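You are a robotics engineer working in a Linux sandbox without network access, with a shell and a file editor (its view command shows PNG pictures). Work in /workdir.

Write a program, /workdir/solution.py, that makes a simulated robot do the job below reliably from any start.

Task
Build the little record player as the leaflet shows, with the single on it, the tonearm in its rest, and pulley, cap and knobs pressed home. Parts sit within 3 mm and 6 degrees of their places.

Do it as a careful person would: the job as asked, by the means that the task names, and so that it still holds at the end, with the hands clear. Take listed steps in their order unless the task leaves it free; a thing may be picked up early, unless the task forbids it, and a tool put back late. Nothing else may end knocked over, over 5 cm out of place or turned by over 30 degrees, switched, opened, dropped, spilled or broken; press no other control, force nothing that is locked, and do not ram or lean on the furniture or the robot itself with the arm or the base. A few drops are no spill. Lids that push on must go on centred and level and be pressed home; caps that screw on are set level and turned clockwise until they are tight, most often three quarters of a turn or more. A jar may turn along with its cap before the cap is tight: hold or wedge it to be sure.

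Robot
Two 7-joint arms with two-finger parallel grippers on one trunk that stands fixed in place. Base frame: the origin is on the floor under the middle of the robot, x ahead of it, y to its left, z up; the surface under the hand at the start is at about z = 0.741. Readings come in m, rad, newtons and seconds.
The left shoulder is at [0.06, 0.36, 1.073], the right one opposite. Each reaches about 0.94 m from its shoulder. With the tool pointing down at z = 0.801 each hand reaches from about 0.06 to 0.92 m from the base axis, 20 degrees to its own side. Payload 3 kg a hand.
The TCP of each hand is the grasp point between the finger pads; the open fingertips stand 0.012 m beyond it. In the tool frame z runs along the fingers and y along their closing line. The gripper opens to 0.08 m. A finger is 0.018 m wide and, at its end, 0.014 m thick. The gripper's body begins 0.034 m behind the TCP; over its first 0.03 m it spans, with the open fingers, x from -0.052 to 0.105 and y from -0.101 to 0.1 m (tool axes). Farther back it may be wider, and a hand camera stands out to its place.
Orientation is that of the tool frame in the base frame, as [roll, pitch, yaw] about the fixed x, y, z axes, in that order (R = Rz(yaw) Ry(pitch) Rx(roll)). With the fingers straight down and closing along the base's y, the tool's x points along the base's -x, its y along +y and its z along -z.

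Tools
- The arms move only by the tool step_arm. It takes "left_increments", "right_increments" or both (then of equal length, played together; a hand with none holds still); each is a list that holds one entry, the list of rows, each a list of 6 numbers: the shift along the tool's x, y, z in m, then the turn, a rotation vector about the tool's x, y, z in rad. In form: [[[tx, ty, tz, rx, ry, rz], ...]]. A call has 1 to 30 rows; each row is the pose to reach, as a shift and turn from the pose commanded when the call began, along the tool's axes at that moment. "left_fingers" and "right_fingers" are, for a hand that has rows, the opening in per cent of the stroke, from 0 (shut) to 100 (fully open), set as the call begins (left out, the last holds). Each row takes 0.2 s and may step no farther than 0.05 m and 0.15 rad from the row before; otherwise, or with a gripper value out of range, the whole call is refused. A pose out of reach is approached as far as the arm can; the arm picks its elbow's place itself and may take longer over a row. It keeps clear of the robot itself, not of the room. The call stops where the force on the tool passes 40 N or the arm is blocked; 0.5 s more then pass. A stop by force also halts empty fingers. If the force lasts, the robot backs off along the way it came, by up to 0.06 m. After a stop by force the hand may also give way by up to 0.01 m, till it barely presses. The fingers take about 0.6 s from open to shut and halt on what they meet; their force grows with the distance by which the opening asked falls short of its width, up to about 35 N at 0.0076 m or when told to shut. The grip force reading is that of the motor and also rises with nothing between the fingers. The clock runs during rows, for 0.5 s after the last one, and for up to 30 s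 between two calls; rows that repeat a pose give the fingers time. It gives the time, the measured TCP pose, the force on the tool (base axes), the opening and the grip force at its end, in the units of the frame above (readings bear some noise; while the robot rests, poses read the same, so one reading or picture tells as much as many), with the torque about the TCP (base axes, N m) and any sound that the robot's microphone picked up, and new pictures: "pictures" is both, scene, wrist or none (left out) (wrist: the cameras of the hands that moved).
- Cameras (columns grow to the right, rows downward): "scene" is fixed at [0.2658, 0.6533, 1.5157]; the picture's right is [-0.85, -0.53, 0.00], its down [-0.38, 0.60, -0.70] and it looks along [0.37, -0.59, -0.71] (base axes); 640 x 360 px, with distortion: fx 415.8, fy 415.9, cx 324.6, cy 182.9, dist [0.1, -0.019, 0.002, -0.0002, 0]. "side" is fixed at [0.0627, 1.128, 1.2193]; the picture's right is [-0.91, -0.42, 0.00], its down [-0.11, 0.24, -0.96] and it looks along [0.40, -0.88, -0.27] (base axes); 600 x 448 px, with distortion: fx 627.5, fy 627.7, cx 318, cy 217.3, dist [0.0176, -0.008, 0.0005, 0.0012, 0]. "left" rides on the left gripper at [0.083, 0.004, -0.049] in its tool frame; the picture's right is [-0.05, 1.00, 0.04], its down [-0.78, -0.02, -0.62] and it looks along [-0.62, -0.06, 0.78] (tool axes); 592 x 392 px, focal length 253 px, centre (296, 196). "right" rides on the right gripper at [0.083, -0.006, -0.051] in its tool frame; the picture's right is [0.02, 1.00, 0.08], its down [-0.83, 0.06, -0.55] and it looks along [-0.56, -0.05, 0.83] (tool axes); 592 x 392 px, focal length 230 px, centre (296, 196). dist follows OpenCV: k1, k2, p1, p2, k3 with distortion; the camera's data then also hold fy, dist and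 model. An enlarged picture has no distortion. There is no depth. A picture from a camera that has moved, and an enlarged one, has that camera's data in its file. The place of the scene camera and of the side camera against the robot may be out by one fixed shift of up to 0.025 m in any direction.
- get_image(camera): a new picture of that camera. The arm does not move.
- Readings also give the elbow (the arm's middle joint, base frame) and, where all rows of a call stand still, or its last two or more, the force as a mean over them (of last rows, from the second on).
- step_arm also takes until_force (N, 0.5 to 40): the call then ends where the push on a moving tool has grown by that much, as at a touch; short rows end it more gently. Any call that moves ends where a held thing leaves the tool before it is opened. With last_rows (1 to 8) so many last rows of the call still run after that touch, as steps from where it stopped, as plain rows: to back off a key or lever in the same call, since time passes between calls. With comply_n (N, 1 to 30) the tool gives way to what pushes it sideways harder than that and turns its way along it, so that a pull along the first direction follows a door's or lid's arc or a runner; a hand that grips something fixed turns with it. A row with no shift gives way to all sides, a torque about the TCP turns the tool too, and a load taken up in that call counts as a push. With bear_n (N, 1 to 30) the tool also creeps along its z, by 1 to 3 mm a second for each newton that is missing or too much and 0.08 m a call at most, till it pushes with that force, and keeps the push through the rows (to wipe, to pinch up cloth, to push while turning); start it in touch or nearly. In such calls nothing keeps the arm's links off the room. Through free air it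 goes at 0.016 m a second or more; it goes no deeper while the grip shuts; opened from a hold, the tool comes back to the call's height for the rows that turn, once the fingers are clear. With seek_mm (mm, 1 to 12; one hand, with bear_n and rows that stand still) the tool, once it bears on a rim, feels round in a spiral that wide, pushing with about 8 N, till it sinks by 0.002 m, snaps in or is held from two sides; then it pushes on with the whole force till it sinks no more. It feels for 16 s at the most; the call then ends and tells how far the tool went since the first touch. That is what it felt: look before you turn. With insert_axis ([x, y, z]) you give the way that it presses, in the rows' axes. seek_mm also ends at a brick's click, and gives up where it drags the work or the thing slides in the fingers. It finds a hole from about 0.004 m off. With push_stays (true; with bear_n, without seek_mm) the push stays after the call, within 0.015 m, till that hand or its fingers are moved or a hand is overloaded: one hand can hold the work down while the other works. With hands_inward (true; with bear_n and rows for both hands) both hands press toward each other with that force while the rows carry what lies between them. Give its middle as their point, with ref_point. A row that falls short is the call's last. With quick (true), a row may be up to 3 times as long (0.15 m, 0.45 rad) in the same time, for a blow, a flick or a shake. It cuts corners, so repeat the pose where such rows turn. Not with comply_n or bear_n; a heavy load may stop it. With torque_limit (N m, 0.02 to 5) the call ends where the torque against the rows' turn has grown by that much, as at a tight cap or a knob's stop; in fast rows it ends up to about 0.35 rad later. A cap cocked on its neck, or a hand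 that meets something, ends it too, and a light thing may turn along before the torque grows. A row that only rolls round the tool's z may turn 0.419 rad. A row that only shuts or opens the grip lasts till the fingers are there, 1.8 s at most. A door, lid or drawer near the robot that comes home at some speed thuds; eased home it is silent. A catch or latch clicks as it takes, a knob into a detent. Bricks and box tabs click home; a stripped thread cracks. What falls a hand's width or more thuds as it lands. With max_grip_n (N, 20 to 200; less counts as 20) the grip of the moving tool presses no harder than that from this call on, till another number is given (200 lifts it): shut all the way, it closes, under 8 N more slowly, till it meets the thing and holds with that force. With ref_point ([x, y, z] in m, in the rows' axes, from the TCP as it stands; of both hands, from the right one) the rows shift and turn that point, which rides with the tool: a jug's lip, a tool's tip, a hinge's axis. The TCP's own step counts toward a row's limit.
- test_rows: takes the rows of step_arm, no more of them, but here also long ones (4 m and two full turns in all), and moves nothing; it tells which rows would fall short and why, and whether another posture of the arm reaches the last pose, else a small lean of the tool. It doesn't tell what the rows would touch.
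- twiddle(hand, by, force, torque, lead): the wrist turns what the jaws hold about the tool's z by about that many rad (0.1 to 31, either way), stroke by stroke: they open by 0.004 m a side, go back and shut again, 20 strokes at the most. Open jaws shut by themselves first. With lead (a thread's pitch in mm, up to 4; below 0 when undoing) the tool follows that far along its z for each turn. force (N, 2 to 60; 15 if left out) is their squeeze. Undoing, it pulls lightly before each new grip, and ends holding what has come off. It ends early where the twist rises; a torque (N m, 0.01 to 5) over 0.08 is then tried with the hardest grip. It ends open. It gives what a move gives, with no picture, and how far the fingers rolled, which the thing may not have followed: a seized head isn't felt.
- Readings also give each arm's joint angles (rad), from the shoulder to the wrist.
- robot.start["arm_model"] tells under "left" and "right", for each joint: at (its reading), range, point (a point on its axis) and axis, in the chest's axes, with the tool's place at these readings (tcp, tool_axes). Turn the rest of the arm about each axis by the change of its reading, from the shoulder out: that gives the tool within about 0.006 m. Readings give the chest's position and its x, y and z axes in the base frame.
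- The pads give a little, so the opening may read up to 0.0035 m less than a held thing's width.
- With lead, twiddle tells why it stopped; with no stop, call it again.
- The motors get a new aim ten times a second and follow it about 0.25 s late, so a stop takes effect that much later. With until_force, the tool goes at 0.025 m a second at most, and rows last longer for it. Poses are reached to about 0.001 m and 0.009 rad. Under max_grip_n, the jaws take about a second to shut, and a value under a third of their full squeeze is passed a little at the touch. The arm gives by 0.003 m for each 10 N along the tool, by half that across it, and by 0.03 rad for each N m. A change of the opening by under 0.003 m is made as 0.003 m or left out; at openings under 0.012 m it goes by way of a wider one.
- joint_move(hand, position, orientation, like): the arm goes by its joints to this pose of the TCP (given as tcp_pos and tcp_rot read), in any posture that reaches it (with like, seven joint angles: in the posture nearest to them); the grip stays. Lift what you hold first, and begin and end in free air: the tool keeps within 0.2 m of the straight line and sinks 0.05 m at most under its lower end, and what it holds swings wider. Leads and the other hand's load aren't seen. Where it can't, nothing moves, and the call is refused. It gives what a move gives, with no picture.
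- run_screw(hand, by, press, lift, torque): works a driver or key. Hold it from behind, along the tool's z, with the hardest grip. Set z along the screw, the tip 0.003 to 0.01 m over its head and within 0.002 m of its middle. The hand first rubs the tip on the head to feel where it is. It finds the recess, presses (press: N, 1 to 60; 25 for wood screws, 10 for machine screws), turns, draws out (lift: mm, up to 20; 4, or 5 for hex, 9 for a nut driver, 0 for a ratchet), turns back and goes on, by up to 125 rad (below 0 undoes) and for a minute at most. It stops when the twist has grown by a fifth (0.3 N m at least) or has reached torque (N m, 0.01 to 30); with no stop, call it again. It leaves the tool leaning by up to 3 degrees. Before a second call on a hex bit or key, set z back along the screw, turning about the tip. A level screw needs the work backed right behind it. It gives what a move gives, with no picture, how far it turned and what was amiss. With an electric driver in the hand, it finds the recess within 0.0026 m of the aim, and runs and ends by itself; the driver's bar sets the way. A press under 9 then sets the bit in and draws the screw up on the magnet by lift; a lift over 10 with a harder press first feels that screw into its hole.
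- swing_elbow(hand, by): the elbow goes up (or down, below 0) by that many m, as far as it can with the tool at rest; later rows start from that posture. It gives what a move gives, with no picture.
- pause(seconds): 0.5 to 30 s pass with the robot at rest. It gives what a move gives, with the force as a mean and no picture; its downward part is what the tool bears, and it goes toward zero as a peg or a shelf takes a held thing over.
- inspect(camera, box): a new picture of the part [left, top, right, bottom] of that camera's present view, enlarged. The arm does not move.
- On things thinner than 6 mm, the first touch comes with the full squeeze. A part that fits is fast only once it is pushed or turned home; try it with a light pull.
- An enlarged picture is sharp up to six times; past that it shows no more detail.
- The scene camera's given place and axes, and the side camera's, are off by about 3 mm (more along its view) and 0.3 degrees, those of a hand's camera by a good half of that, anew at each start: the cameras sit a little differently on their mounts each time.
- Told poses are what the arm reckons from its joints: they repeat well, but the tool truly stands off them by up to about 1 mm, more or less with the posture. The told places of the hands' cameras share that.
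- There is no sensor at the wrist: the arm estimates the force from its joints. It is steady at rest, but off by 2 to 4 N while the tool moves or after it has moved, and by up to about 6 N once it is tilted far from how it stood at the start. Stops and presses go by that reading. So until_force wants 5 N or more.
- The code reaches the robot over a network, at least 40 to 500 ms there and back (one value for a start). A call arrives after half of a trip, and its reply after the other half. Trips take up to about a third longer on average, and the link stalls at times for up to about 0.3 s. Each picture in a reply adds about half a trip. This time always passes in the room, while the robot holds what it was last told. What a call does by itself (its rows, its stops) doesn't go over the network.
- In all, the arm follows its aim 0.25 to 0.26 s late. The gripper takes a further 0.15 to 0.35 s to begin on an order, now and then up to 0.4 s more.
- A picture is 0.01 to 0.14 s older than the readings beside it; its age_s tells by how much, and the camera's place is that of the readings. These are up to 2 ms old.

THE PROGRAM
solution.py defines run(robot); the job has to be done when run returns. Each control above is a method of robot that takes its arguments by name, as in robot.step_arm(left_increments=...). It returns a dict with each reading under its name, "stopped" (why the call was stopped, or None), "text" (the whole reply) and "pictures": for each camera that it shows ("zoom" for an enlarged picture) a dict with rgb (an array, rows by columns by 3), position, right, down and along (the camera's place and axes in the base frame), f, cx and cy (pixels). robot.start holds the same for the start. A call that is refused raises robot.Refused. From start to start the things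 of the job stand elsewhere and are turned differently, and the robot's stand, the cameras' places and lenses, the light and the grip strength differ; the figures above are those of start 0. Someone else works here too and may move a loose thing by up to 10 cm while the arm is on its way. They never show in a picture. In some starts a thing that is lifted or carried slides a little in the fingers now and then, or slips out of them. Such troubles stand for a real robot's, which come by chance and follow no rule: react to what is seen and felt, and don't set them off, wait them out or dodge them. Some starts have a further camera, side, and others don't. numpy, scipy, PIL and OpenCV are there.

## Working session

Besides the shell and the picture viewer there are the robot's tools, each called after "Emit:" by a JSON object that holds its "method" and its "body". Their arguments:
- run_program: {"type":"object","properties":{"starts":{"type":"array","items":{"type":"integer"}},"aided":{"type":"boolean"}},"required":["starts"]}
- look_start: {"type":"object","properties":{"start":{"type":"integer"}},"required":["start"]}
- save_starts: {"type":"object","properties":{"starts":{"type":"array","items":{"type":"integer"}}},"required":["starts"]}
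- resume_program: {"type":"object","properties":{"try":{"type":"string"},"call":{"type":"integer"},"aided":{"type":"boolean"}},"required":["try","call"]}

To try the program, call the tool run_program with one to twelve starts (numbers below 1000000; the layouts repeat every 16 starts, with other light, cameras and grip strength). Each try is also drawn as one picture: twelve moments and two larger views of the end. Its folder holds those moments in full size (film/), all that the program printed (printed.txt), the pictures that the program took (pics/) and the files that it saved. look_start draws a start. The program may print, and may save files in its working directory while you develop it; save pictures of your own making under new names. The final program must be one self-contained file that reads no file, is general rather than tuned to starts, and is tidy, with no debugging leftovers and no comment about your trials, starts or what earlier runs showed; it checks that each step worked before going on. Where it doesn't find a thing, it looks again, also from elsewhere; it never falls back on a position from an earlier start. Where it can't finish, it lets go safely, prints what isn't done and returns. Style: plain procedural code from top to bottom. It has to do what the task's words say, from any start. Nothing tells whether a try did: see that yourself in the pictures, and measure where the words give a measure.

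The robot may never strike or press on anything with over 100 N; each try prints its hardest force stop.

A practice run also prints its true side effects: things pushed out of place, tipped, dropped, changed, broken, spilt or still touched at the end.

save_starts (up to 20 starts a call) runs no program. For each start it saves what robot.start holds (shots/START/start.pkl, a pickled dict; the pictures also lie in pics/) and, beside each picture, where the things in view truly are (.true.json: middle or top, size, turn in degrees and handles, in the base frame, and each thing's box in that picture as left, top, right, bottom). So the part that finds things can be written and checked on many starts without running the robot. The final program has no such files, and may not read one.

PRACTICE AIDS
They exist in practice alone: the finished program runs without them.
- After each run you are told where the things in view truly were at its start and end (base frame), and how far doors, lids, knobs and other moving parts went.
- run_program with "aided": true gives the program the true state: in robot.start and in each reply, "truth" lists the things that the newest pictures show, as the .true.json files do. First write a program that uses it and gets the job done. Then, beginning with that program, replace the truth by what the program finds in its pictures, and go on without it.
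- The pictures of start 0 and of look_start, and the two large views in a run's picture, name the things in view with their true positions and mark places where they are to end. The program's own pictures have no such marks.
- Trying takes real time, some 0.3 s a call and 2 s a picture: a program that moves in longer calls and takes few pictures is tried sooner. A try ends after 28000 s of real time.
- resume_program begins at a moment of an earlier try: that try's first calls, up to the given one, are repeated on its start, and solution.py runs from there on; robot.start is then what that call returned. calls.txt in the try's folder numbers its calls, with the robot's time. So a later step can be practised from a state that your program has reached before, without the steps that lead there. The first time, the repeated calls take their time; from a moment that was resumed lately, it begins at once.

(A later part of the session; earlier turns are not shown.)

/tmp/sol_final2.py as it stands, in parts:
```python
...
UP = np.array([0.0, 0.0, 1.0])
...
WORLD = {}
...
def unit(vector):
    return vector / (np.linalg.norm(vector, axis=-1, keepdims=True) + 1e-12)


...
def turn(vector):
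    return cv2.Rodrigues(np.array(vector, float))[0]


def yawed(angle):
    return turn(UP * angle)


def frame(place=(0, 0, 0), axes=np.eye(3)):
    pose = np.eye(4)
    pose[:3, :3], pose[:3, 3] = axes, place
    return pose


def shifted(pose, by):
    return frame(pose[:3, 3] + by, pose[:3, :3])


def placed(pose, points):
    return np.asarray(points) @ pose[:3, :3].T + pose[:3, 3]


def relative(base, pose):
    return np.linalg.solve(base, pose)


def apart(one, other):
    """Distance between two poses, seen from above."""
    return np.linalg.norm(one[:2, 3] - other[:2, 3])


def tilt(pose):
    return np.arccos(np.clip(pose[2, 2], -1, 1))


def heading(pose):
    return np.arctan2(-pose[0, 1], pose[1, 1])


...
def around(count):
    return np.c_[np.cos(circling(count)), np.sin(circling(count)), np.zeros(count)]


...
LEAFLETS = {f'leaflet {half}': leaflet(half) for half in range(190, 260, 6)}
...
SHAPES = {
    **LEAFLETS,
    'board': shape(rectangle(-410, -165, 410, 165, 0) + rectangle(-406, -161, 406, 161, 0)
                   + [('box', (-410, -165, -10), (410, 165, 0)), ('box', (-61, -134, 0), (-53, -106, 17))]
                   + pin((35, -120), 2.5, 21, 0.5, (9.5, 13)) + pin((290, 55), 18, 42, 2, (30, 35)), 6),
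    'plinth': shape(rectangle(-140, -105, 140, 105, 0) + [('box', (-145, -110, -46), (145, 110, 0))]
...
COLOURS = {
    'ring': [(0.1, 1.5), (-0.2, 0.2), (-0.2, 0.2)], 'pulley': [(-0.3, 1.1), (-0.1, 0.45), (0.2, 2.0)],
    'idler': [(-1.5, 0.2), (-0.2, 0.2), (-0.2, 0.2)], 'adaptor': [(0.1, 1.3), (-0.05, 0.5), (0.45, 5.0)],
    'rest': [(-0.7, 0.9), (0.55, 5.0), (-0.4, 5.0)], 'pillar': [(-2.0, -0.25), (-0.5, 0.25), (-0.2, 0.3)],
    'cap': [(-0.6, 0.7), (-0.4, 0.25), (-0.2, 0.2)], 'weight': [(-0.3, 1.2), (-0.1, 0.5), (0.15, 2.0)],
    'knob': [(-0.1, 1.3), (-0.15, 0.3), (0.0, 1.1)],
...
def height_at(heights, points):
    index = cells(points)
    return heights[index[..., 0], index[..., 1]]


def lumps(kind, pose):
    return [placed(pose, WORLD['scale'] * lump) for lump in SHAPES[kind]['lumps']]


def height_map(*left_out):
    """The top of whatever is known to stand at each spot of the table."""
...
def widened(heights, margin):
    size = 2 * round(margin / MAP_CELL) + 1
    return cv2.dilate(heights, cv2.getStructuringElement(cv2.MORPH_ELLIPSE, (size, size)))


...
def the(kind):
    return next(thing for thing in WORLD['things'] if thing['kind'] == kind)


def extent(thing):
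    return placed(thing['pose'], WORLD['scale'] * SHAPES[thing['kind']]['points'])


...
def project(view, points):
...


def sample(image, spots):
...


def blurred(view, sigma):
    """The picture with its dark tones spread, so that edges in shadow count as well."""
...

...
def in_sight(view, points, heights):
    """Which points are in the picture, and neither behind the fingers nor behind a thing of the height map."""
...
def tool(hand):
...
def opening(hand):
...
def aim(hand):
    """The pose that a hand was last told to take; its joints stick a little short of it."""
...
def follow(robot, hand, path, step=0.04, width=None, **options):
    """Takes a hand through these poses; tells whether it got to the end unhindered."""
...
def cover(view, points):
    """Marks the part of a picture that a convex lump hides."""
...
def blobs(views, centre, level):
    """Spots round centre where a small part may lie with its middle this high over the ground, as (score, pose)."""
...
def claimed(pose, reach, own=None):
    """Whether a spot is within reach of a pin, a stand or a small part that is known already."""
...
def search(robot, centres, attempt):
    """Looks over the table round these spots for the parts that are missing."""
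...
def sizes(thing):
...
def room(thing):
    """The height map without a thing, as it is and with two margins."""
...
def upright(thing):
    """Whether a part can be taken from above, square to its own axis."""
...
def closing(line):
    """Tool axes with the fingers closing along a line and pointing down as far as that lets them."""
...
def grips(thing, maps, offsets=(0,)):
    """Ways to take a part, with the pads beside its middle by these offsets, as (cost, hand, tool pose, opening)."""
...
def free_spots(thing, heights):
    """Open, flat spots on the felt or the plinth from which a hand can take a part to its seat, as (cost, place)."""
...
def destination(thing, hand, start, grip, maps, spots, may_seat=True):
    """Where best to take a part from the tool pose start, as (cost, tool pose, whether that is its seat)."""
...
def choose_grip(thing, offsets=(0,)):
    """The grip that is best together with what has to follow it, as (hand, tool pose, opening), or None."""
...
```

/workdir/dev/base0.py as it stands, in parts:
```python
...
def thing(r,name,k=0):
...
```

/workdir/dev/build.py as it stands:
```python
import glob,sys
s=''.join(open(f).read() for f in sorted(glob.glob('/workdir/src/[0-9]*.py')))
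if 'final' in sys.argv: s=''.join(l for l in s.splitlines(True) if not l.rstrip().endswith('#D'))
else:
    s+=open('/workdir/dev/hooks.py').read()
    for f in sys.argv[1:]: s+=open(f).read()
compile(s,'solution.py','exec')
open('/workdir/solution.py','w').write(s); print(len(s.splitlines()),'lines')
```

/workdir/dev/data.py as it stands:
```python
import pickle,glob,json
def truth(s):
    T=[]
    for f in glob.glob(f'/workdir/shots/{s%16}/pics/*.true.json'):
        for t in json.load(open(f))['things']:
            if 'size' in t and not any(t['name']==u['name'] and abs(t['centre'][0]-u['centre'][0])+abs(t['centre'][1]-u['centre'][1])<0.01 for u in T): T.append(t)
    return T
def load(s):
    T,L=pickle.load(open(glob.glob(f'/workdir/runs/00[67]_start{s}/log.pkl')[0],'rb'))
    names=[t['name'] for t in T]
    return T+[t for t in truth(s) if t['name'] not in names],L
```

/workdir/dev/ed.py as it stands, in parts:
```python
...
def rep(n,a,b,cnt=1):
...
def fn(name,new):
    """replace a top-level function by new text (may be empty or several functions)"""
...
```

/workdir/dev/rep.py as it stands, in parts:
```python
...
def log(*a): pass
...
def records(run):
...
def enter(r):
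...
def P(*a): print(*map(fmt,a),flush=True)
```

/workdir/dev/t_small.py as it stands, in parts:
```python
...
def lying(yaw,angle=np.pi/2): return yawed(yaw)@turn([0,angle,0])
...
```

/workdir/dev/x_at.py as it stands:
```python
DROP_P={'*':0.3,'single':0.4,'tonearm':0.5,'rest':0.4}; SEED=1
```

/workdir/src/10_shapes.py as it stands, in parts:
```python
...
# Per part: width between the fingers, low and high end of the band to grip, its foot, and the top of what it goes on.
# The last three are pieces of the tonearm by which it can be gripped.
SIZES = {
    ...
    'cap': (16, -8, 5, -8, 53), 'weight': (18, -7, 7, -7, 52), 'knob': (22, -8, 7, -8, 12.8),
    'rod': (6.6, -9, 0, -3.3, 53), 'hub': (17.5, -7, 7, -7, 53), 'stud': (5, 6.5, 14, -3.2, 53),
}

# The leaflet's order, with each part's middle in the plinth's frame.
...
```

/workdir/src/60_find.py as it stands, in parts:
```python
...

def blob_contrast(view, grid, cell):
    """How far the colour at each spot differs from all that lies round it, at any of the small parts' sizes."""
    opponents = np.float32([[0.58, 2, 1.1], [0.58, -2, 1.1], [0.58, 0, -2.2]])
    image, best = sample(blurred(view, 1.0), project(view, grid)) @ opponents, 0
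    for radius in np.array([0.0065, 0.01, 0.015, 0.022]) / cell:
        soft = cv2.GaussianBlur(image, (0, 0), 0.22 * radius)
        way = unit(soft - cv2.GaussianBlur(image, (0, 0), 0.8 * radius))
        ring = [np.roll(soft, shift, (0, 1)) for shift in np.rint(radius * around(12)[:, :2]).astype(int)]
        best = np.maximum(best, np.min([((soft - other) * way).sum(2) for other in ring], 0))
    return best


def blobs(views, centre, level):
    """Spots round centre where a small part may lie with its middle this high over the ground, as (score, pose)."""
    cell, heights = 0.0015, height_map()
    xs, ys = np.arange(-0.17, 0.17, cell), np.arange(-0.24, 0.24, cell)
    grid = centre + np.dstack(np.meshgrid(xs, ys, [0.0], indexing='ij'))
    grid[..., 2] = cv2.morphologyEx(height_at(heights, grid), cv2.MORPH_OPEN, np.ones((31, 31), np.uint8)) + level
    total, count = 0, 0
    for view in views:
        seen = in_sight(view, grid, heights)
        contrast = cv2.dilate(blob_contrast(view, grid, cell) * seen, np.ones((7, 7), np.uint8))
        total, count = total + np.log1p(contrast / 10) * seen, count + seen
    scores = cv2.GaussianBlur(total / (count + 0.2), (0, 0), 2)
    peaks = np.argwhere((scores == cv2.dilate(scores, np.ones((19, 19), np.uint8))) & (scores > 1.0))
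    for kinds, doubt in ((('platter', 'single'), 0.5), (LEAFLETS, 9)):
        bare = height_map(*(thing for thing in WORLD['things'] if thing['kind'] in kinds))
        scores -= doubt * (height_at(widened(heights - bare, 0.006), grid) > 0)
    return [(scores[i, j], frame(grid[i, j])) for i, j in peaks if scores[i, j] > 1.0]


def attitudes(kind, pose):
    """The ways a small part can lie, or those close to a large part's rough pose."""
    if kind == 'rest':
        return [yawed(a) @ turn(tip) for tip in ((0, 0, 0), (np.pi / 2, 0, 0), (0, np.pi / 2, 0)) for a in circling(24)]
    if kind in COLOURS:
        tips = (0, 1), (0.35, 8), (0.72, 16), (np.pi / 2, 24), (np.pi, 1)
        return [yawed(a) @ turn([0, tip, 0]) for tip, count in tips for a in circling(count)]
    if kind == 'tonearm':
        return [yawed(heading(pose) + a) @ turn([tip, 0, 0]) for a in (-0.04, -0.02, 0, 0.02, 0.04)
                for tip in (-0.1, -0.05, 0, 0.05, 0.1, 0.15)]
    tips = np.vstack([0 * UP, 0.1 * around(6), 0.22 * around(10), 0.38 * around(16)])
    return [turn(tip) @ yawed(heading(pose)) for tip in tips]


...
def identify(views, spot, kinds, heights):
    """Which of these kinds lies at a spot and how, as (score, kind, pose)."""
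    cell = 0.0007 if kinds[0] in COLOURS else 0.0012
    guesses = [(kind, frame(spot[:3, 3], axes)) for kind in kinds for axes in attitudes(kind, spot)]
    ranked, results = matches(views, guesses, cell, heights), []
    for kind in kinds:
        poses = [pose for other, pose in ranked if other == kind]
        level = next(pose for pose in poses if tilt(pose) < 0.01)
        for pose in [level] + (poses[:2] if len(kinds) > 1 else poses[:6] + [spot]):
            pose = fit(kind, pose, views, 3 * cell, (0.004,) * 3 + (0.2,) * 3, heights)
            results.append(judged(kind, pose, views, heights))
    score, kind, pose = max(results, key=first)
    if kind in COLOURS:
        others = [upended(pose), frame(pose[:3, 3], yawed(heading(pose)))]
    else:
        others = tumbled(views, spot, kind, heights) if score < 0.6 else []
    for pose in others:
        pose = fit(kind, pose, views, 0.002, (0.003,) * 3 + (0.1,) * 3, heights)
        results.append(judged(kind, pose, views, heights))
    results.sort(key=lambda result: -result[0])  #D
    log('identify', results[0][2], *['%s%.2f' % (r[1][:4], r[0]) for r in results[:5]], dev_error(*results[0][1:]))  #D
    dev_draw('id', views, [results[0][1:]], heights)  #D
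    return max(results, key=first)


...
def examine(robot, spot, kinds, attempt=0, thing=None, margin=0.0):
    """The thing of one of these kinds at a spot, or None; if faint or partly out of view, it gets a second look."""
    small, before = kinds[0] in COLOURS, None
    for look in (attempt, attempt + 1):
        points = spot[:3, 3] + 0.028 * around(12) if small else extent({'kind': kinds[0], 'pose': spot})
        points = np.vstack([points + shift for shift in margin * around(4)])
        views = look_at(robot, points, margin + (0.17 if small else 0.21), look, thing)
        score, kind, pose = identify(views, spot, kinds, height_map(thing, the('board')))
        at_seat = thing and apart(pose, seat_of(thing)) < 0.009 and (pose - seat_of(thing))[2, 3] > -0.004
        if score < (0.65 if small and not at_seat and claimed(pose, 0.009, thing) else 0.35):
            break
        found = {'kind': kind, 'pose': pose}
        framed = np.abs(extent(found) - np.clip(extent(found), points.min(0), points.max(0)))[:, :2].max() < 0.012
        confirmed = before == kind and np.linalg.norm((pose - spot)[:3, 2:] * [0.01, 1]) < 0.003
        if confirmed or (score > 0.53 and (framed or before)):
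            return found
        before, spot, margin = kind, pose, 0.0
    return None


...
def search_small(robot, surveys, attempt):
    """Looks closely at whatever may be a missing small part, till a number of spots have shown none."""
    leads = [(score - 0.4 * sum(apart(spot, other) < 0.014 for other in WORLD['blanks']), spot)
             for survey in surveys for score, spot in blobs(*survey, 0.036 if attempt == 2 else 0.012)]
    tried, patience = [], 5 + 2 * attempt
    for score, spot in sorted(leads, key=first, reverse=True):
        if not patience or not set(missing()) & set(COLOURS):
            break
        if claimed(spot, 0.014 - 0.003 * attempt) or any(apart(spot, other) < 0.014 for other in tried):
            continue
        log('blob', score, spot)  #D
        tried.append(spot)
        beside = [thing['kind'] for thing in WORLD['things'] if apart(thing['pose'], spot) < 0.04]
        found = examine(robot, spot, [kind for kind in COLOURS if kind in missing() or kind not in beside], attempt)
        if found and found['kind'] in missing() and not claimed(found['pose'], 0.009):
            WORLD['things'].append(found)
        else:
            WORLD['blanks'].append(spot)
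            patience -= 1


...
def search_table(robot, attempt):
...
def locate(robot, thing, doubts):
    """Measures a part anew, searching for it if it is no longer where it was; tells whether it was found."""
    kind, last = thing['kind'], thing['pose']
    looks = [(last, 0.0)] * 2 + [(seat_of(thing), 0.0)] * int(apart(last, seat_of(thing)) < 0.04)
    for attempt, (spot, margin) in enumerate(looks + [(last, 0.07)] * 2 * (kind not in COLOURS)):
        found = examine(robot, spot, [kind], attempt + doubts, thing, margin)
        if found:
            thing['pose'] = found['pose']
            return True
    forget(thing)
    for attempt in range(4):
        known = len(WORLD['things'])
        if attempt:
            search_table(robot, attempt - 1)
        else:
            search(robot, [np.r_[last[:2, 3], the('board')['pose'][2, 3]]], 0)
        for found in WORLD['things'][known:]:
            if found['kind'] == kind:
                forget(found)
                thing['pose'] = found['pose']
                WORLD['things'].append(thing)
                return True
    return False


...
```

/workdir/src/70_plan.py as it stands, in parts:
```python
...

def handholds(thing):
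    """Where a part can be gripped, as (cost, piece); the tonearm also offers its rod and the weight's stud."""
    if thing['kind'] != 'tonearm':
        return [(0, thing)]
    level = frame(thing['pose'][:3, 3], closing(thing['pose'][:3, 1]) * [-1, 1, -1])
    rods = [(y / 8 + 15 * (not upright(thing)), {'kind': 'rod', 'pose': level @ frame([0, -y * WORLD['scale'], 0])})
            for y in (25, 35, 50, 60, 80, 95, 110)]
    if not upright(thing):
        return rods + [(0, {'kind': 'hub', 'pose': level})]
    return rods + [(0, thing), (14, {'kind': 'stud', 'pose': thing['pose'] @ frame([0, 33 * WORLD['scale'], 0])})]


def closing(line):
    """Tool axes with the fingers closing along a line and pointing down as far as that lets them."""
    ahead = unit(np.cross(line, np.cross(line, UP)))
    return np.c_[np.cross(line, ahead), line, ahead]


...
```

View /tmp/m.png

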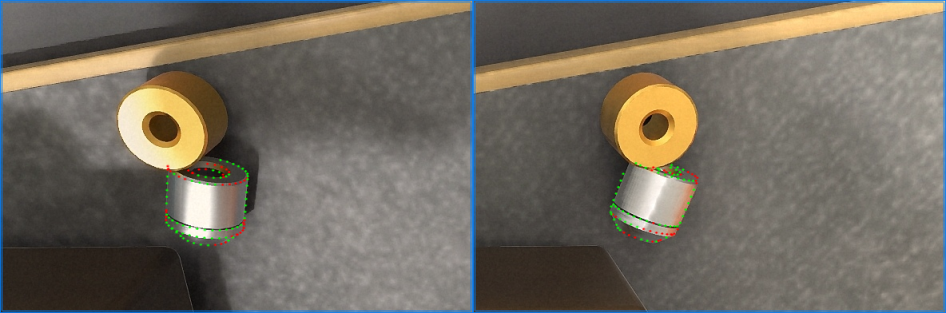

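```bash
cd /workdir/dev && cat > mk_lost.py <<'E'
from rep import *
import re,glob
out=[]
for f in sorted(glob.glob('/workdir/runs/*/log.txt')):
    run=f.split('/')[-2]
    if int(run[:3])<18: continue
    L=[l for l in open(f) if ' mv ' not in l]; R=None
    for i,l in enumerate(L):
        m=re.search(r"SEARCH 1 0 \['(\w+)'\]",l)
        if not m or m[1] not in COLOURS: continue
        kind=m[1]; true=None
        for p in L[i-1:i-6:-1]:
            q=re.search(r'identify <(\S+) (\S+) (\S+) .*> '+kind[:4]+r'.*TRUEERR \[(\S+) (\S+) (\S+)\] tilt (\d+)',p)
            if q: v=np.array(q.groups(),float); true=(v[:3]-v[3:6])/1000; tl=v[6]; break
        if true is None: continue
        call=int(l.split()[0][1:]); R=R or records(run)
        s=[r for r in R if r['tag']=='survey' and r['call']>=call]
        if s: out.append((run,call,kind,true,tl,s[0])); P(run,call,kind,true*1000,tl,'centre',s[0]['items'][0][1][:3,3]*1000)
pickle.dump(out,open('/tmp/lost.pkl','wb'))
E
python mk_lost.py | cut -c1-100
```

```text
025_start32 175 ring [599 38 797] 0 centre [625 -3.88 750]
025_start32 248 pulley [605 -217 760] 0 centre [645 -171 750]
025_start32 476 adaptor [565 63 811] 56 centre [589 37.7 750]
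025_start32 594 rest [564 -191 756] 90 centre [601 -142 750]
025_start32 631 rest [603 170 756] 90 centre [513 154 750]
025_start32 725 pillar [595 -166 807] 0 centre [631 -157 750]
025_start33 320 adaptor [542 241 811] 25 centre [576 216 753]
025_start33 486 rest [552 -139 774] 0 centre [567 -96 753]
025_start33 542 pillar [512 -201 768] 0 centre [554 -161 753]
025_start33 674 cap [520 -92 761] 0 centre [554 -64.8 753]
025_start33 738 weight [693 -230 760] 0 centre [706 -178 753]
025_start34 273 pulley [718 19 799] 0 centre [738 -15.2 748]
025_start34 327 idler [582 202 753] 0 centre [524 276 748]
025_start34 365 idler [672 103 795] 0 centre [703 50.4 748]
025_start34 738 weight [876 -120 746] 180 centre [771 -89.5 748]
025_start35 308 idler [584 243 758] 0 centre [613 201 753]
025_start35 408 adaptor [528 197 760] 180 centre [608 117 753]
025_start36 157 ring [611 134 802] 0 centre [641 92.2 755]
025_start36 200 pulley [560 355 762] 89 centre [570 305 755]
025_start36 289 idler [674 -17 803] 0 centre [717 -24.7 755]
025_start36 397 adaptor [585 163 762] 0 centre [634 80.8 755]
025_start36 600 pillar [598 -197 770] 0 centre [626 -179 755]
025_start36 801 weight [722 -136 805] 0 centre [761 -116 755]
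025_start36 856 weight [797 -88 754] 90 centre [761 -116 755]
025_start36 920 knob [560 49 766] 90 centre [599 109 755]
025_start36 965 knob [621 -197 763] 0 centre [618 -167 755]
025_start37 157 ring [628 -116 798] 0 centre [631 -161 750]
025_start37 255 pulley [667 -224 803] 0 centre [681 -265 750]
025_start37 479 rest [516 -349 770] 0 centre [559 -310 750]
025_start38 243 idler [595 130 753] 0 centre [624 87 747]
025_start38 441 rest [502 -117 768] 0 centre [511 -129 747]
025_start38 577 cap [664 -232 756] 0 centre [680 -193 747]
025_start38 698 knob [661 -298 756] 0 centre [639 -246 747]
025_start39 226 pulley [633 52 792] 0 centre [679 16.9 740]
025_start39 363 adaptor [557 187 795] 21 centre [588 159 740]
025_start39 484 rest [493 -67 750] 90 centre [531 -26.2 740]
025_start39 558 pillar [706 -133 755] 0 centre [686 -76.7 740]
025_start40 168 pulley [549 -447 756] 90 centre [548 -405 758]
025_start40 272 idler [678 114 764] 0 centre [678 72.7 758]
025_start40 379 adaptor [462 100 765] 180 centre [535 66.8 758]
025_start40 463 adaptor [617 291 765] 180 centre [527 263 758]
025_start41 163 ring [524 156 755] 0 centre [573 125 751]
025_start41 259 pulley [702 45 802] 0 centre [704 -19.9 751]
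025_start41 319 idler [595 204 756] 0 centre [625 163 751]
025_start41 424 adaptor [501 152 758] 0 centre [551 126 751]
025_start41 545 rest [504 -244 770] 0 centre [546 -185 751]
025_start41 602 pillar [655 -191 765] 0 centre [676 -130 751]
025_start42 227 ring [534 -108 796] 0 centre [550 -141 750]
025_start42 308 pulley [600 -196 801] 0 centre [589 -248 750]
025_start42 369 idler [376 290 745] 0 centre [387 218 750]
025_start42 403 idler [572 -11 754] 0 centre [584 -58.3 750]
025_start42 512 adaptor [530 -113 811] 0 centre [550 -141 750]
025_start42 633 rest [370 -317 769] 0 centre [416 -298 750]
025_start42 690 pillar [409 -506 764] 0 centre [445 -471 750]
025_start47 153 ring [595 182 750] 0 centre [691 168 745]
025_start47 323 adaptor [591 290 752] 0 centre [566 205 745]
025_start47 359 adaptor [723 155 797] 0 centre [745 103 745]
026_start48 271 adaptor [507 198 757] 0 centre [470 151 750]
026_start56 163 pulley [549 -454 756] 89 centre [547 -406 758]
026_start57 275 adaptor [523 215 758] 0 centre [482 163 751]
026_start61 480 weight [760 -190 759] 0 centre [796 -151 752]
028_start77 157 ring [704 102 801] 0 centre [733 61.4 752]
028_start83 529 knob [502 -326 761] 0 centre [430 -323 753]
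029_start84 408 pillar [664 -181 766] 90 centre [691 -132 755]
029_start85 221 pulley [682 -155 801] 90 centre [662 -208 750]
029_start85 306 idler [543 149 756] 0 centre [574 107 750]
029_start85 490 rest [404 -413 770] 0 centre [445 -394 750]
029_start86 169 ring [576 127 752] 180 centre [596 59 747]
029_start86 499 cap [584 -367 756] 0 centre [626 -307 747]
029_start86 567 weight [567 -278 755] 0 centre [607 -247 747]
029_start86 621 knob [622 -234 756] 0 centre [611 -157 747]
029_start87 164 ring [587 245 745] 180 centre [616 212 740]
029_start87 197 ring [621 148 787] 180 centre [628 116 740]
029_start87 464 rest [288 -18 0.5] 90 centre [474 -47.8 740]
029_start88 172 pulley [552 -438 756] 90 centre [547 -406 758]
029_start88 281 idler [674 40 806] 0 centre [664 -9.5 758]
029_start88 497 pillar [623 -188 769] 90 centre [630 -131 758]
029_start89 366 rest [557 -161 770] 0 centre [585 -109 751]
029_start89 508 weight [721 -131 758] 0 centre [719 -69.1 751]
029_start89 571 knob [499 192 762] 90 centre [567 157 751]
029_start89 659 knob [591 -154 759] 0 centre [584 -107 751]
029_start90 361 adaptor [399 11 756] 0 centre [429 12.5 749]
029_start90 534 pillar [525 -375 764] 0 centre [552 -321 749]
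029_start90 706 knob [497 -45 802] 0 centre [500 -382 749]
029_start91 494 cap [581 -313 750] 0 centre [523 -309 742]
029_start92 238 idler [602 -31 799] 0 centre [640 -79.7 749]
029_start93 172 pulley [574 283 759] 90 centre [644 286 752]
029_start93 470 rest [574 -52 800] 0 centre [606 -55.1 752]
029_start94 287 pulley [601 110 791] 0 centre [624 53.1 739]
029_start94 502 rest [494 -38 790] 90 centre [531 -24.9 739]
029_start95 306 idler [640 264 751] 180 centre [685 259 745]
029_start95 578 weight [623 -85 753] 0 centre [669 -84.1 745]
031_start114 432 cap [788 -134 756] 89 centre [743 -99.7 748]
```

```bash
cd /workdir/dev && cat > t_lost.py <<'E'
from rep import *
import off
for n in ('log','dev_draw','dev_error'): setattr(off,n,globals()[n])
D=pickle.load(open('/tmp/lost.pkl','rb'))
def small_lumps(own=None):
    solids=[l for t in WORLD['things'] if t is not own for l in lumps(t['kind'],t['pose']) if len(l)>4]
    return [l for l in solids if np.ptp(l[:,:2],axis=0).max()<0.045]
def contrast2(view,grid,seen,cell,sig):
    opponents = np.float32([[0.58, 2, 1.1], [0.58, -2, 1.1], [0.58, 0, -2.2]])
    image, best = sample(blurred(view, 1.0), project(view, grid)) @ opponents, 0
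    w=np.float32(seen+1e-4)[...,None]
    if sig: image=np.where(w>1,image,cv2.GaussianBlur(image*w,(0,0),sig)/cv2.GaussianBlur(w,(0,0),sig)[...,None])
    for radius in np.array([0.0065, 0.01, 0.015, 0.022]) / cell:
        soft = cv2.GaussianBlur(image, (0, 0), 0.22 * radius)
        way = unit(soft - cv2.GaussianBlur(image, (0, 0), 0.8 * radius))
        ring = [np.roll(soft, shift, (0, 1)) for shift in np.rint(radius * around(12)[:, :2]).astype(int)]
        best = np.maximum(best, np.min([((soft - other) * way).sum(2) for other in ring], 0))
    return best
def blobs2(views, centre, level, sig, near_):
    cell, heights = 0.0015, height_map()
    xs, ys = np.arange(-0.17, 0.17, cell), np.arange(-0.24, 0.24, cell)
    grid = centre + np.dstack(np.meshgrid(xs, ys, [0.0], indexing='ij'))
    grid[..., 2] = cv2.morphologyEx(height_at(heights, grid), cv2.MORPH_OPEN, np.ones((31, 31), np.uint8)) + level
    total, count = 0, 0
    for view in views:
        seen = in_sight(view, grid, heights)
        contrast = cv2.dilate(contrast2(view, grid, seen, cell, sig) * seen, np.ones((7, 7), np.uint8))
        total, count = total + np.log1p(contrast / 10) * seen, count + seen
    scores = cv2.GaussianBlur(total / (count + 0.2), (0, 0), 2)
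    peaks = np.argwhere((scores == cv2.dilate(scores, np.ones((19, 19), np.uint8))) & (scores > 1.0))
    for kinds, doubt in ((('platter', 'single'), 0.5), (LEAFLETS, 9)):
        bare = height_map(*(thing for thing in WORLD['things'] if thing['kind'] in kinds))
        scores -= doubt * (height_at(widened(heights - bare, 0.006), grid) > 0)
    return [(scores[i, j]-near_*np.linalg.norm(grid[i,j,:2]-centre[:2]), frame(grid[i, j])) for i, j in peaks if scores[i, j] > 1.0]
def rank(leads,true):
    leads=[(s,p) for s,p in sorted(leads,key=first,reverse=True) if not claimed(p,0.014)]
    k=[i for i,(s,p) in enumerate(leads) if np.abs(p[:2,3]-true[:2]).max()<0.017]
    return k[0] if k else 99
res=[]
for run,call,kind,true,tl,r in D:
    c=r['items'][0][1][:3,3]
    if true[2]<0.5 or abs(true[0]-c[0])>0.16 or abs(true[1]-c[1])>0.23: continue
    views=enter(r); a=[rank(blobs(views,c,0.012),true)]
    for v in views:
        for l in small_lumps(): cover(v,l)
    a+=[rank(blobs2(views,c,0.012,s,n),true) for s,n in ((0,0),(8,0),(16,0),(16,3))]
    res.append(a)
    if max(a)>2: P(run,call,kind,a)
res=np.array(res); print(len(res),(res==0).sum(0),(res<5).sum(0),(res<9).sum(0))
E
time python t_lost.py
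```

```text
025_start32 725 pillar [99, 1, 0, 1, 0]
025_start33 320 adaptor [99, 0, 0, 0, 0]
025_start36 856 weight [3, 3, 3, 3, 2]
029_start84 408 pillar [6, 4, 4, 3, 0]
031_start114 432 cap [99, 99, 10, 10, 5]
91 [84 86 86 85 89] [87 90 90 90 90] [88 90 90 90 91]
real	1m57.998s
user	1m54.746s
sys	0m2.534s
```

```bash
cd /workdir/dev && cp -r ../src /tmp/src_030 && grep -n "#D" ../src/60_find.py | cut -c1-150 | sed -n 1,30p && cat > e1.py <<'E'
from ed import *
fn('blob_contrast','''
def blob_contrast(view, grid, seen, cell):
    """How far the colour at each spot differs from all that is seen round it, at any of the small parts' sizes."""
    opponents = np.float32([[0.58, 2, 1.1], [0.58, -2, 1.1], [0.58, 0, -2.2]])
    image, best = sample(blurred(view, 1.0), project(view, grid)) @ opponents, 0
    weights = np.dstack([seen + np.float32(1e-4)] * 3)
    filling = cv2.GaussianBlur(image * weights, (0, 0), 12) / cv2.GaussianBlur(weights, (0, 0), 12)
    image = np.where(seen[..., None], image, filling)
    for radius in np.array([0.0065, 0.01, 0.015, 0.022]) / cell:
        soft = cv2.GaussianBlur(image, (0, 0), 0.22 * radius)
        way = unit(soft - cv2.GaussianBlur(image, (0, 0), 0.8 * radius))
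        ring = [np.roll(soft, shift, (0, 1)) for shift in np.rint(radius * around(12)[:, :2]).astype(int)]
        best = np.maximum(best, np.min([((soft - other) * way).sum(2) for other in ring], 0))
    return best * seen
''')
rep('60',"blob_contrast(view, grid, cell) * seen,","blob_contrast(view, grid, seen, cell),")
fn('claimed','''
def small_lumps(own=None):
    """The pins, stands and small parts that are known already."""
    return [lump for thing in WORLD['things'] if thing is not own for lump in lumps(thing['kind'], thing['pose'])
            if len(lump) > 4 and np.ptp(lump[:, :2], axis=0).max() < 0.045]


def claimed(pose, reach, own=None):
    return any(np.linalg.norm(lump[:, :2].mean(0) - pose[:2, 3]) < reach for lump in small_lumps(own))


def blot_out(views):
    """Masks what is small and known already, so that a part that lies against it stands out."""
    for view, lump in itertools.product(views, small_lumps()):
        cover(view, lump)
''')
rep('60',"""        level = next(pose for pose in poses if tilt(pose) < 0.01)
        for pose in [level] + (poses[:2] if len(kinds) > 1 else poses[:6] + [spot]):
""","""        level, lying = ([pose for pose in poses if abs(tilt(pose) - tip) < 0.01] for tip in (0, np.pi / 2))
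        for pose in level[:1] + lying[:2] + (poses[:2] if len(kinds) > 1 else poses[:6] + [spot]):
""")
rep('60',"""look, thing)
        score, kind, pose = identify""","""look, thing)
        if small and not thing:
            blot_out(views)
        score, kind, pose = identify""")
rep('60',"""    leads = [(score - 0.4 * sum(apart(spot, other) < 0.014 for other in WORLD['blanks']), spot)
             for survey in surveys for score, spot in blobs(*survey, 0.036 if attempt == 2 else 0.012)]
    tried, patience = [], 5 + 2 * attempt
""","""    leads, tried, patience = [], [], 5 + 2 * attempt
    for views, centre in surveys:
        blot_out(views)
        for score, spot in blobs(views, centre, 0.036 if attempt == 2 else 0.012):
            score -= 0.4 * sum(apart(spot, other) < 0.014 for other in WORLD['blanks'])
            leads.append((score - 3 * apart(spot, frame(centre)) * (len(surveys) == 1), spot))
""")
rep('60',"""    for attempt in range(4):
        known = len(WORLD['things'])
        if attempt:
            search_table(robot, attempt - 1)
        else:
            search(robot, [np.r_[last[:2, 3], the('board')['pose'][2, 3]]], 0)
""","""    for attempt, nearby in ((0, True), (1, True), (0, False), (2, True), (1, False), (2, False)):
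        known = len(WORLD['things'])
        if nearby:
            search(robot, [np.r_[last[:2, 3], the('board')['pose'][2, 3]]], attempt)
        else:
            search_table(robot, attempt)
""")
E
python e1.py && python t_nb.py | grep -v "^ "
```

```text
33:        log('calib', hand, swing, lean, distance, pose, agreement('plinth', pose, [view]))  #D
34:        dev_draw('cal', [view], [('plinth', pose)], None)  #D
56:    log('calibrated', (result.x[5:] * 1000).round(1), 'worst', np.abs(result.fun).max(), *unpacked(result.x)[:1], unpacked(result.x)[1] * 1000)  #D
72:        log('plinth', pose, agreement('plinth', pose, views[:1]))  #D
98:    log('board', pose, agreement('board', pose, views, heights))  #D
108:    log(kind, score, place)  #D
215:    results.sort(key=lambda result: -result[0])  #D
216:    log('identify', results[0][2], *['%s%.2f' % (r[1][:4], r[0]) for r in results[:5]], dev_error(*results[0][1:]))  #D
217:    dev_draw('id', views, [results[0][1:]], heights)  #D
278:            log('leads', kind, np.round([lead[0] for lead in leads], 2))  #D
295:        log('blob', score, spot)  #D
308:    log('SEARCH', len(centres), attempt, missing())  #D
310:    for views, centre in surveys: dev_draw('survey', views, [('ring', frame(centre))], None)  #D
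370:    log('plinth', score, (pose - plinth)[:3, 3] * 1000, np.degrees(heading(pose) - heading(plinth)))  #D
371:    dev_draw('plinth', views, [('plinth', pose)], heights)  #D
385:    log('REFIND', the('plinth')['pose'])  #D
555 0 0.3279 pulley <807.5 -133.4 758.4 y-0.1 t0.7> | 0.0973 cap <806.7 -133.0 758.6 y0.1 t3.0>
555 1 0.4838 cap <787.7 -135.9 754.7 y160.3 t89.1> | 0.4838 cap <787.7 -135.9 754.7 y160.3 t89.1>
613 0 0.2649 knob <810.1 -127.3 766.3 y6.0 t98.2> | 0.1787 cap <813.7 -121.8 793.5 y46.0 t22.8>
613 1 0.3014 knob <811.4 -128.8 772.3 y-173.8 t80.9> | 0.2814 cap <810.6 -125.5 768.1 y-173.7 t80.9>
```

```bash
cd /workdir/dev && cat > t_mca.py <<'E'
"""planner Monte-Carlo for a fallen tonearm"""
from rep import *
import off,copy,collections
for n in ('log','dev_draw','dev_error'): setattr(off,n,globals()[n])
PTS=np.vstack(SHAPES['tonearm']['lumps']+[SHAPES['tonearm']['points']]); COM=np.array([0,-30,0.])
def topple(R):
    """roll downhill to a stable rest"""
    h=lambda R:-((PTS-COM)@R[2]).min()
    for step in (0.02,0.004):
        for _ in range(400):
            y=R[:,1]; side=unit(np.cross(y,UP))
            c=[turn(b*side)@turn(a*y)@R for a in (-step,0,step) for b in np.linspace(-1,1,21)*step*0.5]
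            n=min(c,key=h)
            if h(n)>h(R)-1e-6: break
            R=n
    return R
def roll_of(R): return np.degrees(np.arctan2(-R[2,0],R[2,2]))
def settle(xy,R,ground): return frame([*xy,ground-(PTS@R[2]).min()*WORLD['scale']],R)
if __name__=='__main__':
    rng=np.random.default_rng(int(sys.argv[1])); res=collections.Counter(); bad=[]
    rests={}
    for a in np.arange(-175,180,10): rests.setdefault(round(roll_of(R:=topple(turn([0,np.radians(a),0])))/3)*3,[R,[]])[1].append(int(a))
    print({k:v[1] for k,v in rests.items()})
    for run in sys.argv[2:]:
        rs=[r for r in records(run) if r['tag']=='pre' and r['items'][0][0]=='tonearm']
        for roll,(A,_) in list(rests.items())*2:
            r=copy.deepcopy({**rs[0],'views':[]}); enter(r); th=the('tonearm'); th.update(tried=[],stopovers=0)
            h=height_map(th); p00=th['pose']; g=the('board')['pose'][2,3]
            while True:
                th['pose']=settle(p00[:2,3]+rng.normal(0,0.02,2),yawed(heading(p00)+rng.normal(0,0.1))@A,g)
                if height_at(h,extent(th)).max()<g+0.001 and height_at(h,th['pose'][:3,3])>g-0.001: break
            p0=th['pose']; seq=''; t=time.time()
            for it in range(6):
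                w=choose_grip(th) or choose_grip(th,(-0.012,-0.006,0.006,0.012))
                if not w: seq+='X'; break
                maps=room(th); gr=relative(w[1],th['pose']); c,goal,seated=destination(th,w[0],w[1],gr,maps,free_spots(th,maps[0]))
                seq+='[y%.0f]'%(np.linalg.inv(gr)[1,3]*1000)
                if seated: seq+='!'; break
                p=goal@gr; th['stopovers']+=1; th['pose']=settle(p[:2,3],topple(p[:3,:3]),float(height_at(h,p[:3,3])))
                seq+='%.0f>%.0f '%(roll_of(p),roll_of(th['pose']))
            P(run,roll,relative(the('plinth')['pose'],p0)[:2,3]*1000,seq,'%.0fs'%(time.time()-t))
            if seq[-1]!='!': bad.append((r,p0)); pickle.dump(bad,open(f'/tmp/bada{sys.argv[1]}.pkl','wb'))
E
timeout 500 python t_mca.py 1 031_start114 028_start80
```

```text
{180: [-175, 155], -141: [-165, -155, -145, -135, -125], -90: [-115, -105, -95, -85, -75, -65], -54: [-55], 0: [-45, -35, -25, -15, -5, 5, 15, 25, 35, 45, 55, 65], 72: [75, 85], 90: [95], 114: [105], 129: [115, 125, 135], 147: [145], -180: [165, 175]}
031_start114 180 [31.6 -168] [y0]120>129 [y-0]74>72 [y0]17>0 [y-0]! 29s
031_start114 -141 [72.6 -137] [y0]-103>-90 [y0]-35>-0 [y-0]! 22s
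031_start114 -90 [29.8 -130] [y-6]-58>-90 [y0]-35>0 [y-0]! 15s
031_start114 -54 [34.5 -158] [y0]-22>0 [y-0]! 14s
031_start114 0 [68.7 -122] [y31]1>0 [y-0]! 3s
031_start114 72 [73.2 -140] [y-0]17>0 [y-0]! 14s
031_start114 90 [45.5 -163] [y-0]21>0 [y-0]! 9s
031_start114 114 [34.1 -158] [y-0]45>-0 [y-0]! 14s
031_start114 129 [33.7 -124] [y-46]65>-0 [y-0]! 11s
031_start114 147 [68.3 -130] [y-46]87>72 [y0]17>-0 [y-0]! 26s
031_start114 -180 [-3.34 -131] [y0]116>129 [y-0]74>72 [y0]17>0 [y-0]! 20s
031_start114 180 [37.9 -166] [y0]111>129 [y-0]74>72 [y0]17>-0 [y-0]! 29s
031_start114 -141 [70.7 -139] [y0]-103>-90 [y0]-35>0 [y-0]! 25s
031_start114 -90 [59.1 -124] X 2s
031_start114 -54 [46.3 -164] [y0]-31>0 [y-0]! 10s
031_start114 0 [8.1 -130] [y31]! 4s
031_start114 72 [33.5 -175] [y-0]3>0 [y-0]! 14s
031_start114 90 [36.8 -165] [y-0]30>0 [y-0]! 14s
031_start114 114 [27.9 -174] [y-0]54>0 [y-0]! 14s
031_start114 129 [68.9 -129] [y-56]69>-0 [y-0]! 14s
031_start114 147 [74.1 -150] [y0]83>72 [y-0]17>-0 [y-0]! 26s
031_start114 -180 [64.4 -163] [y0]112>129 [y-0]74>72 [y0]17>-0 [y-0]! 30s
028_start80 180 [-18.6 -179] [y0]116>129 [y0]78>72 [y-0]17>0 [y-0]! 30s
028_start80 -141 [5.33 -178] [y-0]-108>-90 [y0]-35>0 [y0]! 25s
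028_start80 -90 [53.1 -135] [y-0]-53>-52 [y0]-2>0 [y0]! 20s
028_start80 -54 [45.1 -147] [y0]-18>0 [y0]! 13s
028_start80 0 [22.2 -175] [y31]! 5s
028_start80 72 [15.1 -127] [y-24]8>0 [y-0]! 8s
028_start80 90 [18 -119] X 2s
028_start80 114 [-10.2 -181] [y-0]49>0 [y0]! 13s
028_start80 129 [36 -160] [y-0]65>-0 [y-0]! 13s
```

```bash
cd /workdir/dev && cat > e2.py <<'E'
from ed import *
rep('10',"# The last three are pieces","# The last four are pieces")
rep('10',"""'stud': (5, 6.5, 14, -3.2, 53),
""","""'stud': (5, 6.5, 14, -3.2, 53),
    'tail': (51, 2.5, 9.5, -7, 53),
""")
rep('70',"""    if kind == 'tonearm':
        return [(x, width, 0)]
""","""    if kind in ('tonearm', 'tail'):
        return [(x if kind == 'tonearm' else y, width, 0)]
""")
fn('handholds','''
def handholds(thing):
    """Where a part can be gripped, as (cost, piece).

    The tonearm also offers its rod, the weight's stud and, on its side, its tail from the hub to the end.
    """
    if thing['kind'] != 'tonearm':
        return [(0, thing)]
    pose, back = thing['pose'], np.array([0, WORLD['scale'], 0])
    level = frame(pose[:3, 3], closing(pose[:3, 1]) * [-1, 1, -1])
    rods = [(y / 8 + 15 * (not upright(thing)), {'kind': 'rod', 'pose': level @ frame(-y * back)})
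            for y in (25, 35, 50, 60, 80, 95, 110)]
    if upright(thing):
        return rods + [(0, thing), (14, {'kind': 'stud', 'pose': pose @ frame(33 * back)})]
    tails = [(8, {'kind': 'tail', 'pose': level @ frame(16.3 * back)})] * int(abs(pose[2, 0]) > 0.55)
    return rods + tails + [(0, {'kind': 'hub', 'pose': level})]
''')
E
python e2.py && cat > t_bada.py <<'E'
from t_mca import *
for r,p0 in pickle.load(open('/tmp/bada1.pkl','rb')):
  for roll in (None,129,-141):
    enter(r); th=the('tonearm'); th.update(pose=p0,tried=[],stopovers=0); h=height_map(th); seq=''
    if roll: th['pose']=settle(p0[:2,3],yawed(heading(p0))@topple(turn([0,np.radians(roll),0])),the('board')['pose'][2,3])
    maps=room(th)
    for e,p in handholds(th):
        if p['kind']=='tail':
            w=min(grips(p,maps),key=first,default=None)
            P('tail',*(w or ['none']))
    for it in range(6):
        w=choose_grip(th) or choose_grip(th,(-0.012,-0.006,0.006,0.012))
        if not w: seq+='X'; break
        maps=room(th); gr=relative(w[1],th['pose']); c,goal,seated=destination(th,w[0],w[1],gr,maps,free_spots(th,maps[0]))
        seq+='[y%.0f]'%(np.linalg.inv(gr)[1,3]*1000)
        if seated: seq+='!'; break
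        p=goal@gr; th['stopovers']+=1; th['pose']=settle(p[:2,3],topple(p[:3,:3]),float(height_at(h,p[:3,3])))
        seq+='%.0f>%.0f '%(roll_of(p),roll_of(th['pose']))
    P(roll or roll_of(p0),seq)
E
python t_bada.py
```

```text
tail 6.76 left <558.0 -53.2 773.4 y-179.5 t162.8> 0.0613
-90.02 [y15]-36>-0 [y-0]!
tail 6.763 left <558.0 -54.0 774.6 y-179.5 t162.7> 0.0613
129 [y15]66>-0 [y-0]!
tail 6.761 left <558.0 -53.0 775.2 y-179.5 t162.7> 0.0613
-141 [y15]-85>-90 [y0]-35>0 [y-0]!
tail 9.271 left <505.3 -78.0 775.9 y2.1 t176.8> 0.062
89.27 [y15]9>-0 [y-0]!
tail 9.319 left <505.2 -77.7 776.6 y-177.9 t162.7> 0.062
129 [y15]49>-0 [y0]!
tail 9.317 left <505.2 -76.7 777.3 y-177.9 t162.7> 0.062
-141 [y15]-103>-90 [y0]-35>0 [y-0]!
```

```bash
cd /workdir && cat > dev/x_wall.py <<'E'

# stress test: the tonearm is let fall between its stands and the plinth
_travel2 = travel
WALL = {'done': False}
def travel(robot, hand, goal, alone=True):
    th = WORLD['held']
    if th and th['kind'] == 'tonearm' and not WALL['done'] and hand == th['hand']:
        WALL['done'] = True
        rng = np.random.default_rng(int(1e7 * abs(robot.start['left_tcp_pos'][0])))
        pl = the('plinth')['pose']; now = tool(hand) @ th['grip']
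        y = placed(np.linalg.inv(pl), placed(now, [[0, 0.03, 0], [0, -0.14, 0]]))[:, 1]
        by = np.clip(min(-0.118 - y.max(), -0.124 - y.mean()), 0, 0.025) * pl[:3, 1]
        away = np.sign(now[:3, 1] @ pl[:3, 0])
        to = shifted(now, by + 0.008 * UP) @ frame(axes=turn([0, away * rng.uniform(0.0, 0.3), 0]))
        follow(robot, hand, [to @ np.linalg.inv(th['grip'])], step=0.01)
        follow(robot, hand, [aim(hand)] * 2, width=opening(hand) + 0.003)
        follow(robot, hand, [aim(hand)] * 2, width=opening(hand) + 0.005)
        follow(robot, hand, [aim(hand)] * 2, width=0)
        WORLD['now'] = robot.pause(seconds=2)
        log('DROPPED', th['kind'], tool(hand))
        return False
    return _travel2(robot, hand, goal, alone)
E
echo "DROP_P={'*':0.2,'single':0.1,'tonearm':0.3,'rest':0.3,'cap':0.5,'weight':0.4}; SEED=2" > dev/x_at.py; python dev/build.py dev/x_at.py dev/x_drop.py dev/x_wall.py
```

```text
1926 lines
```

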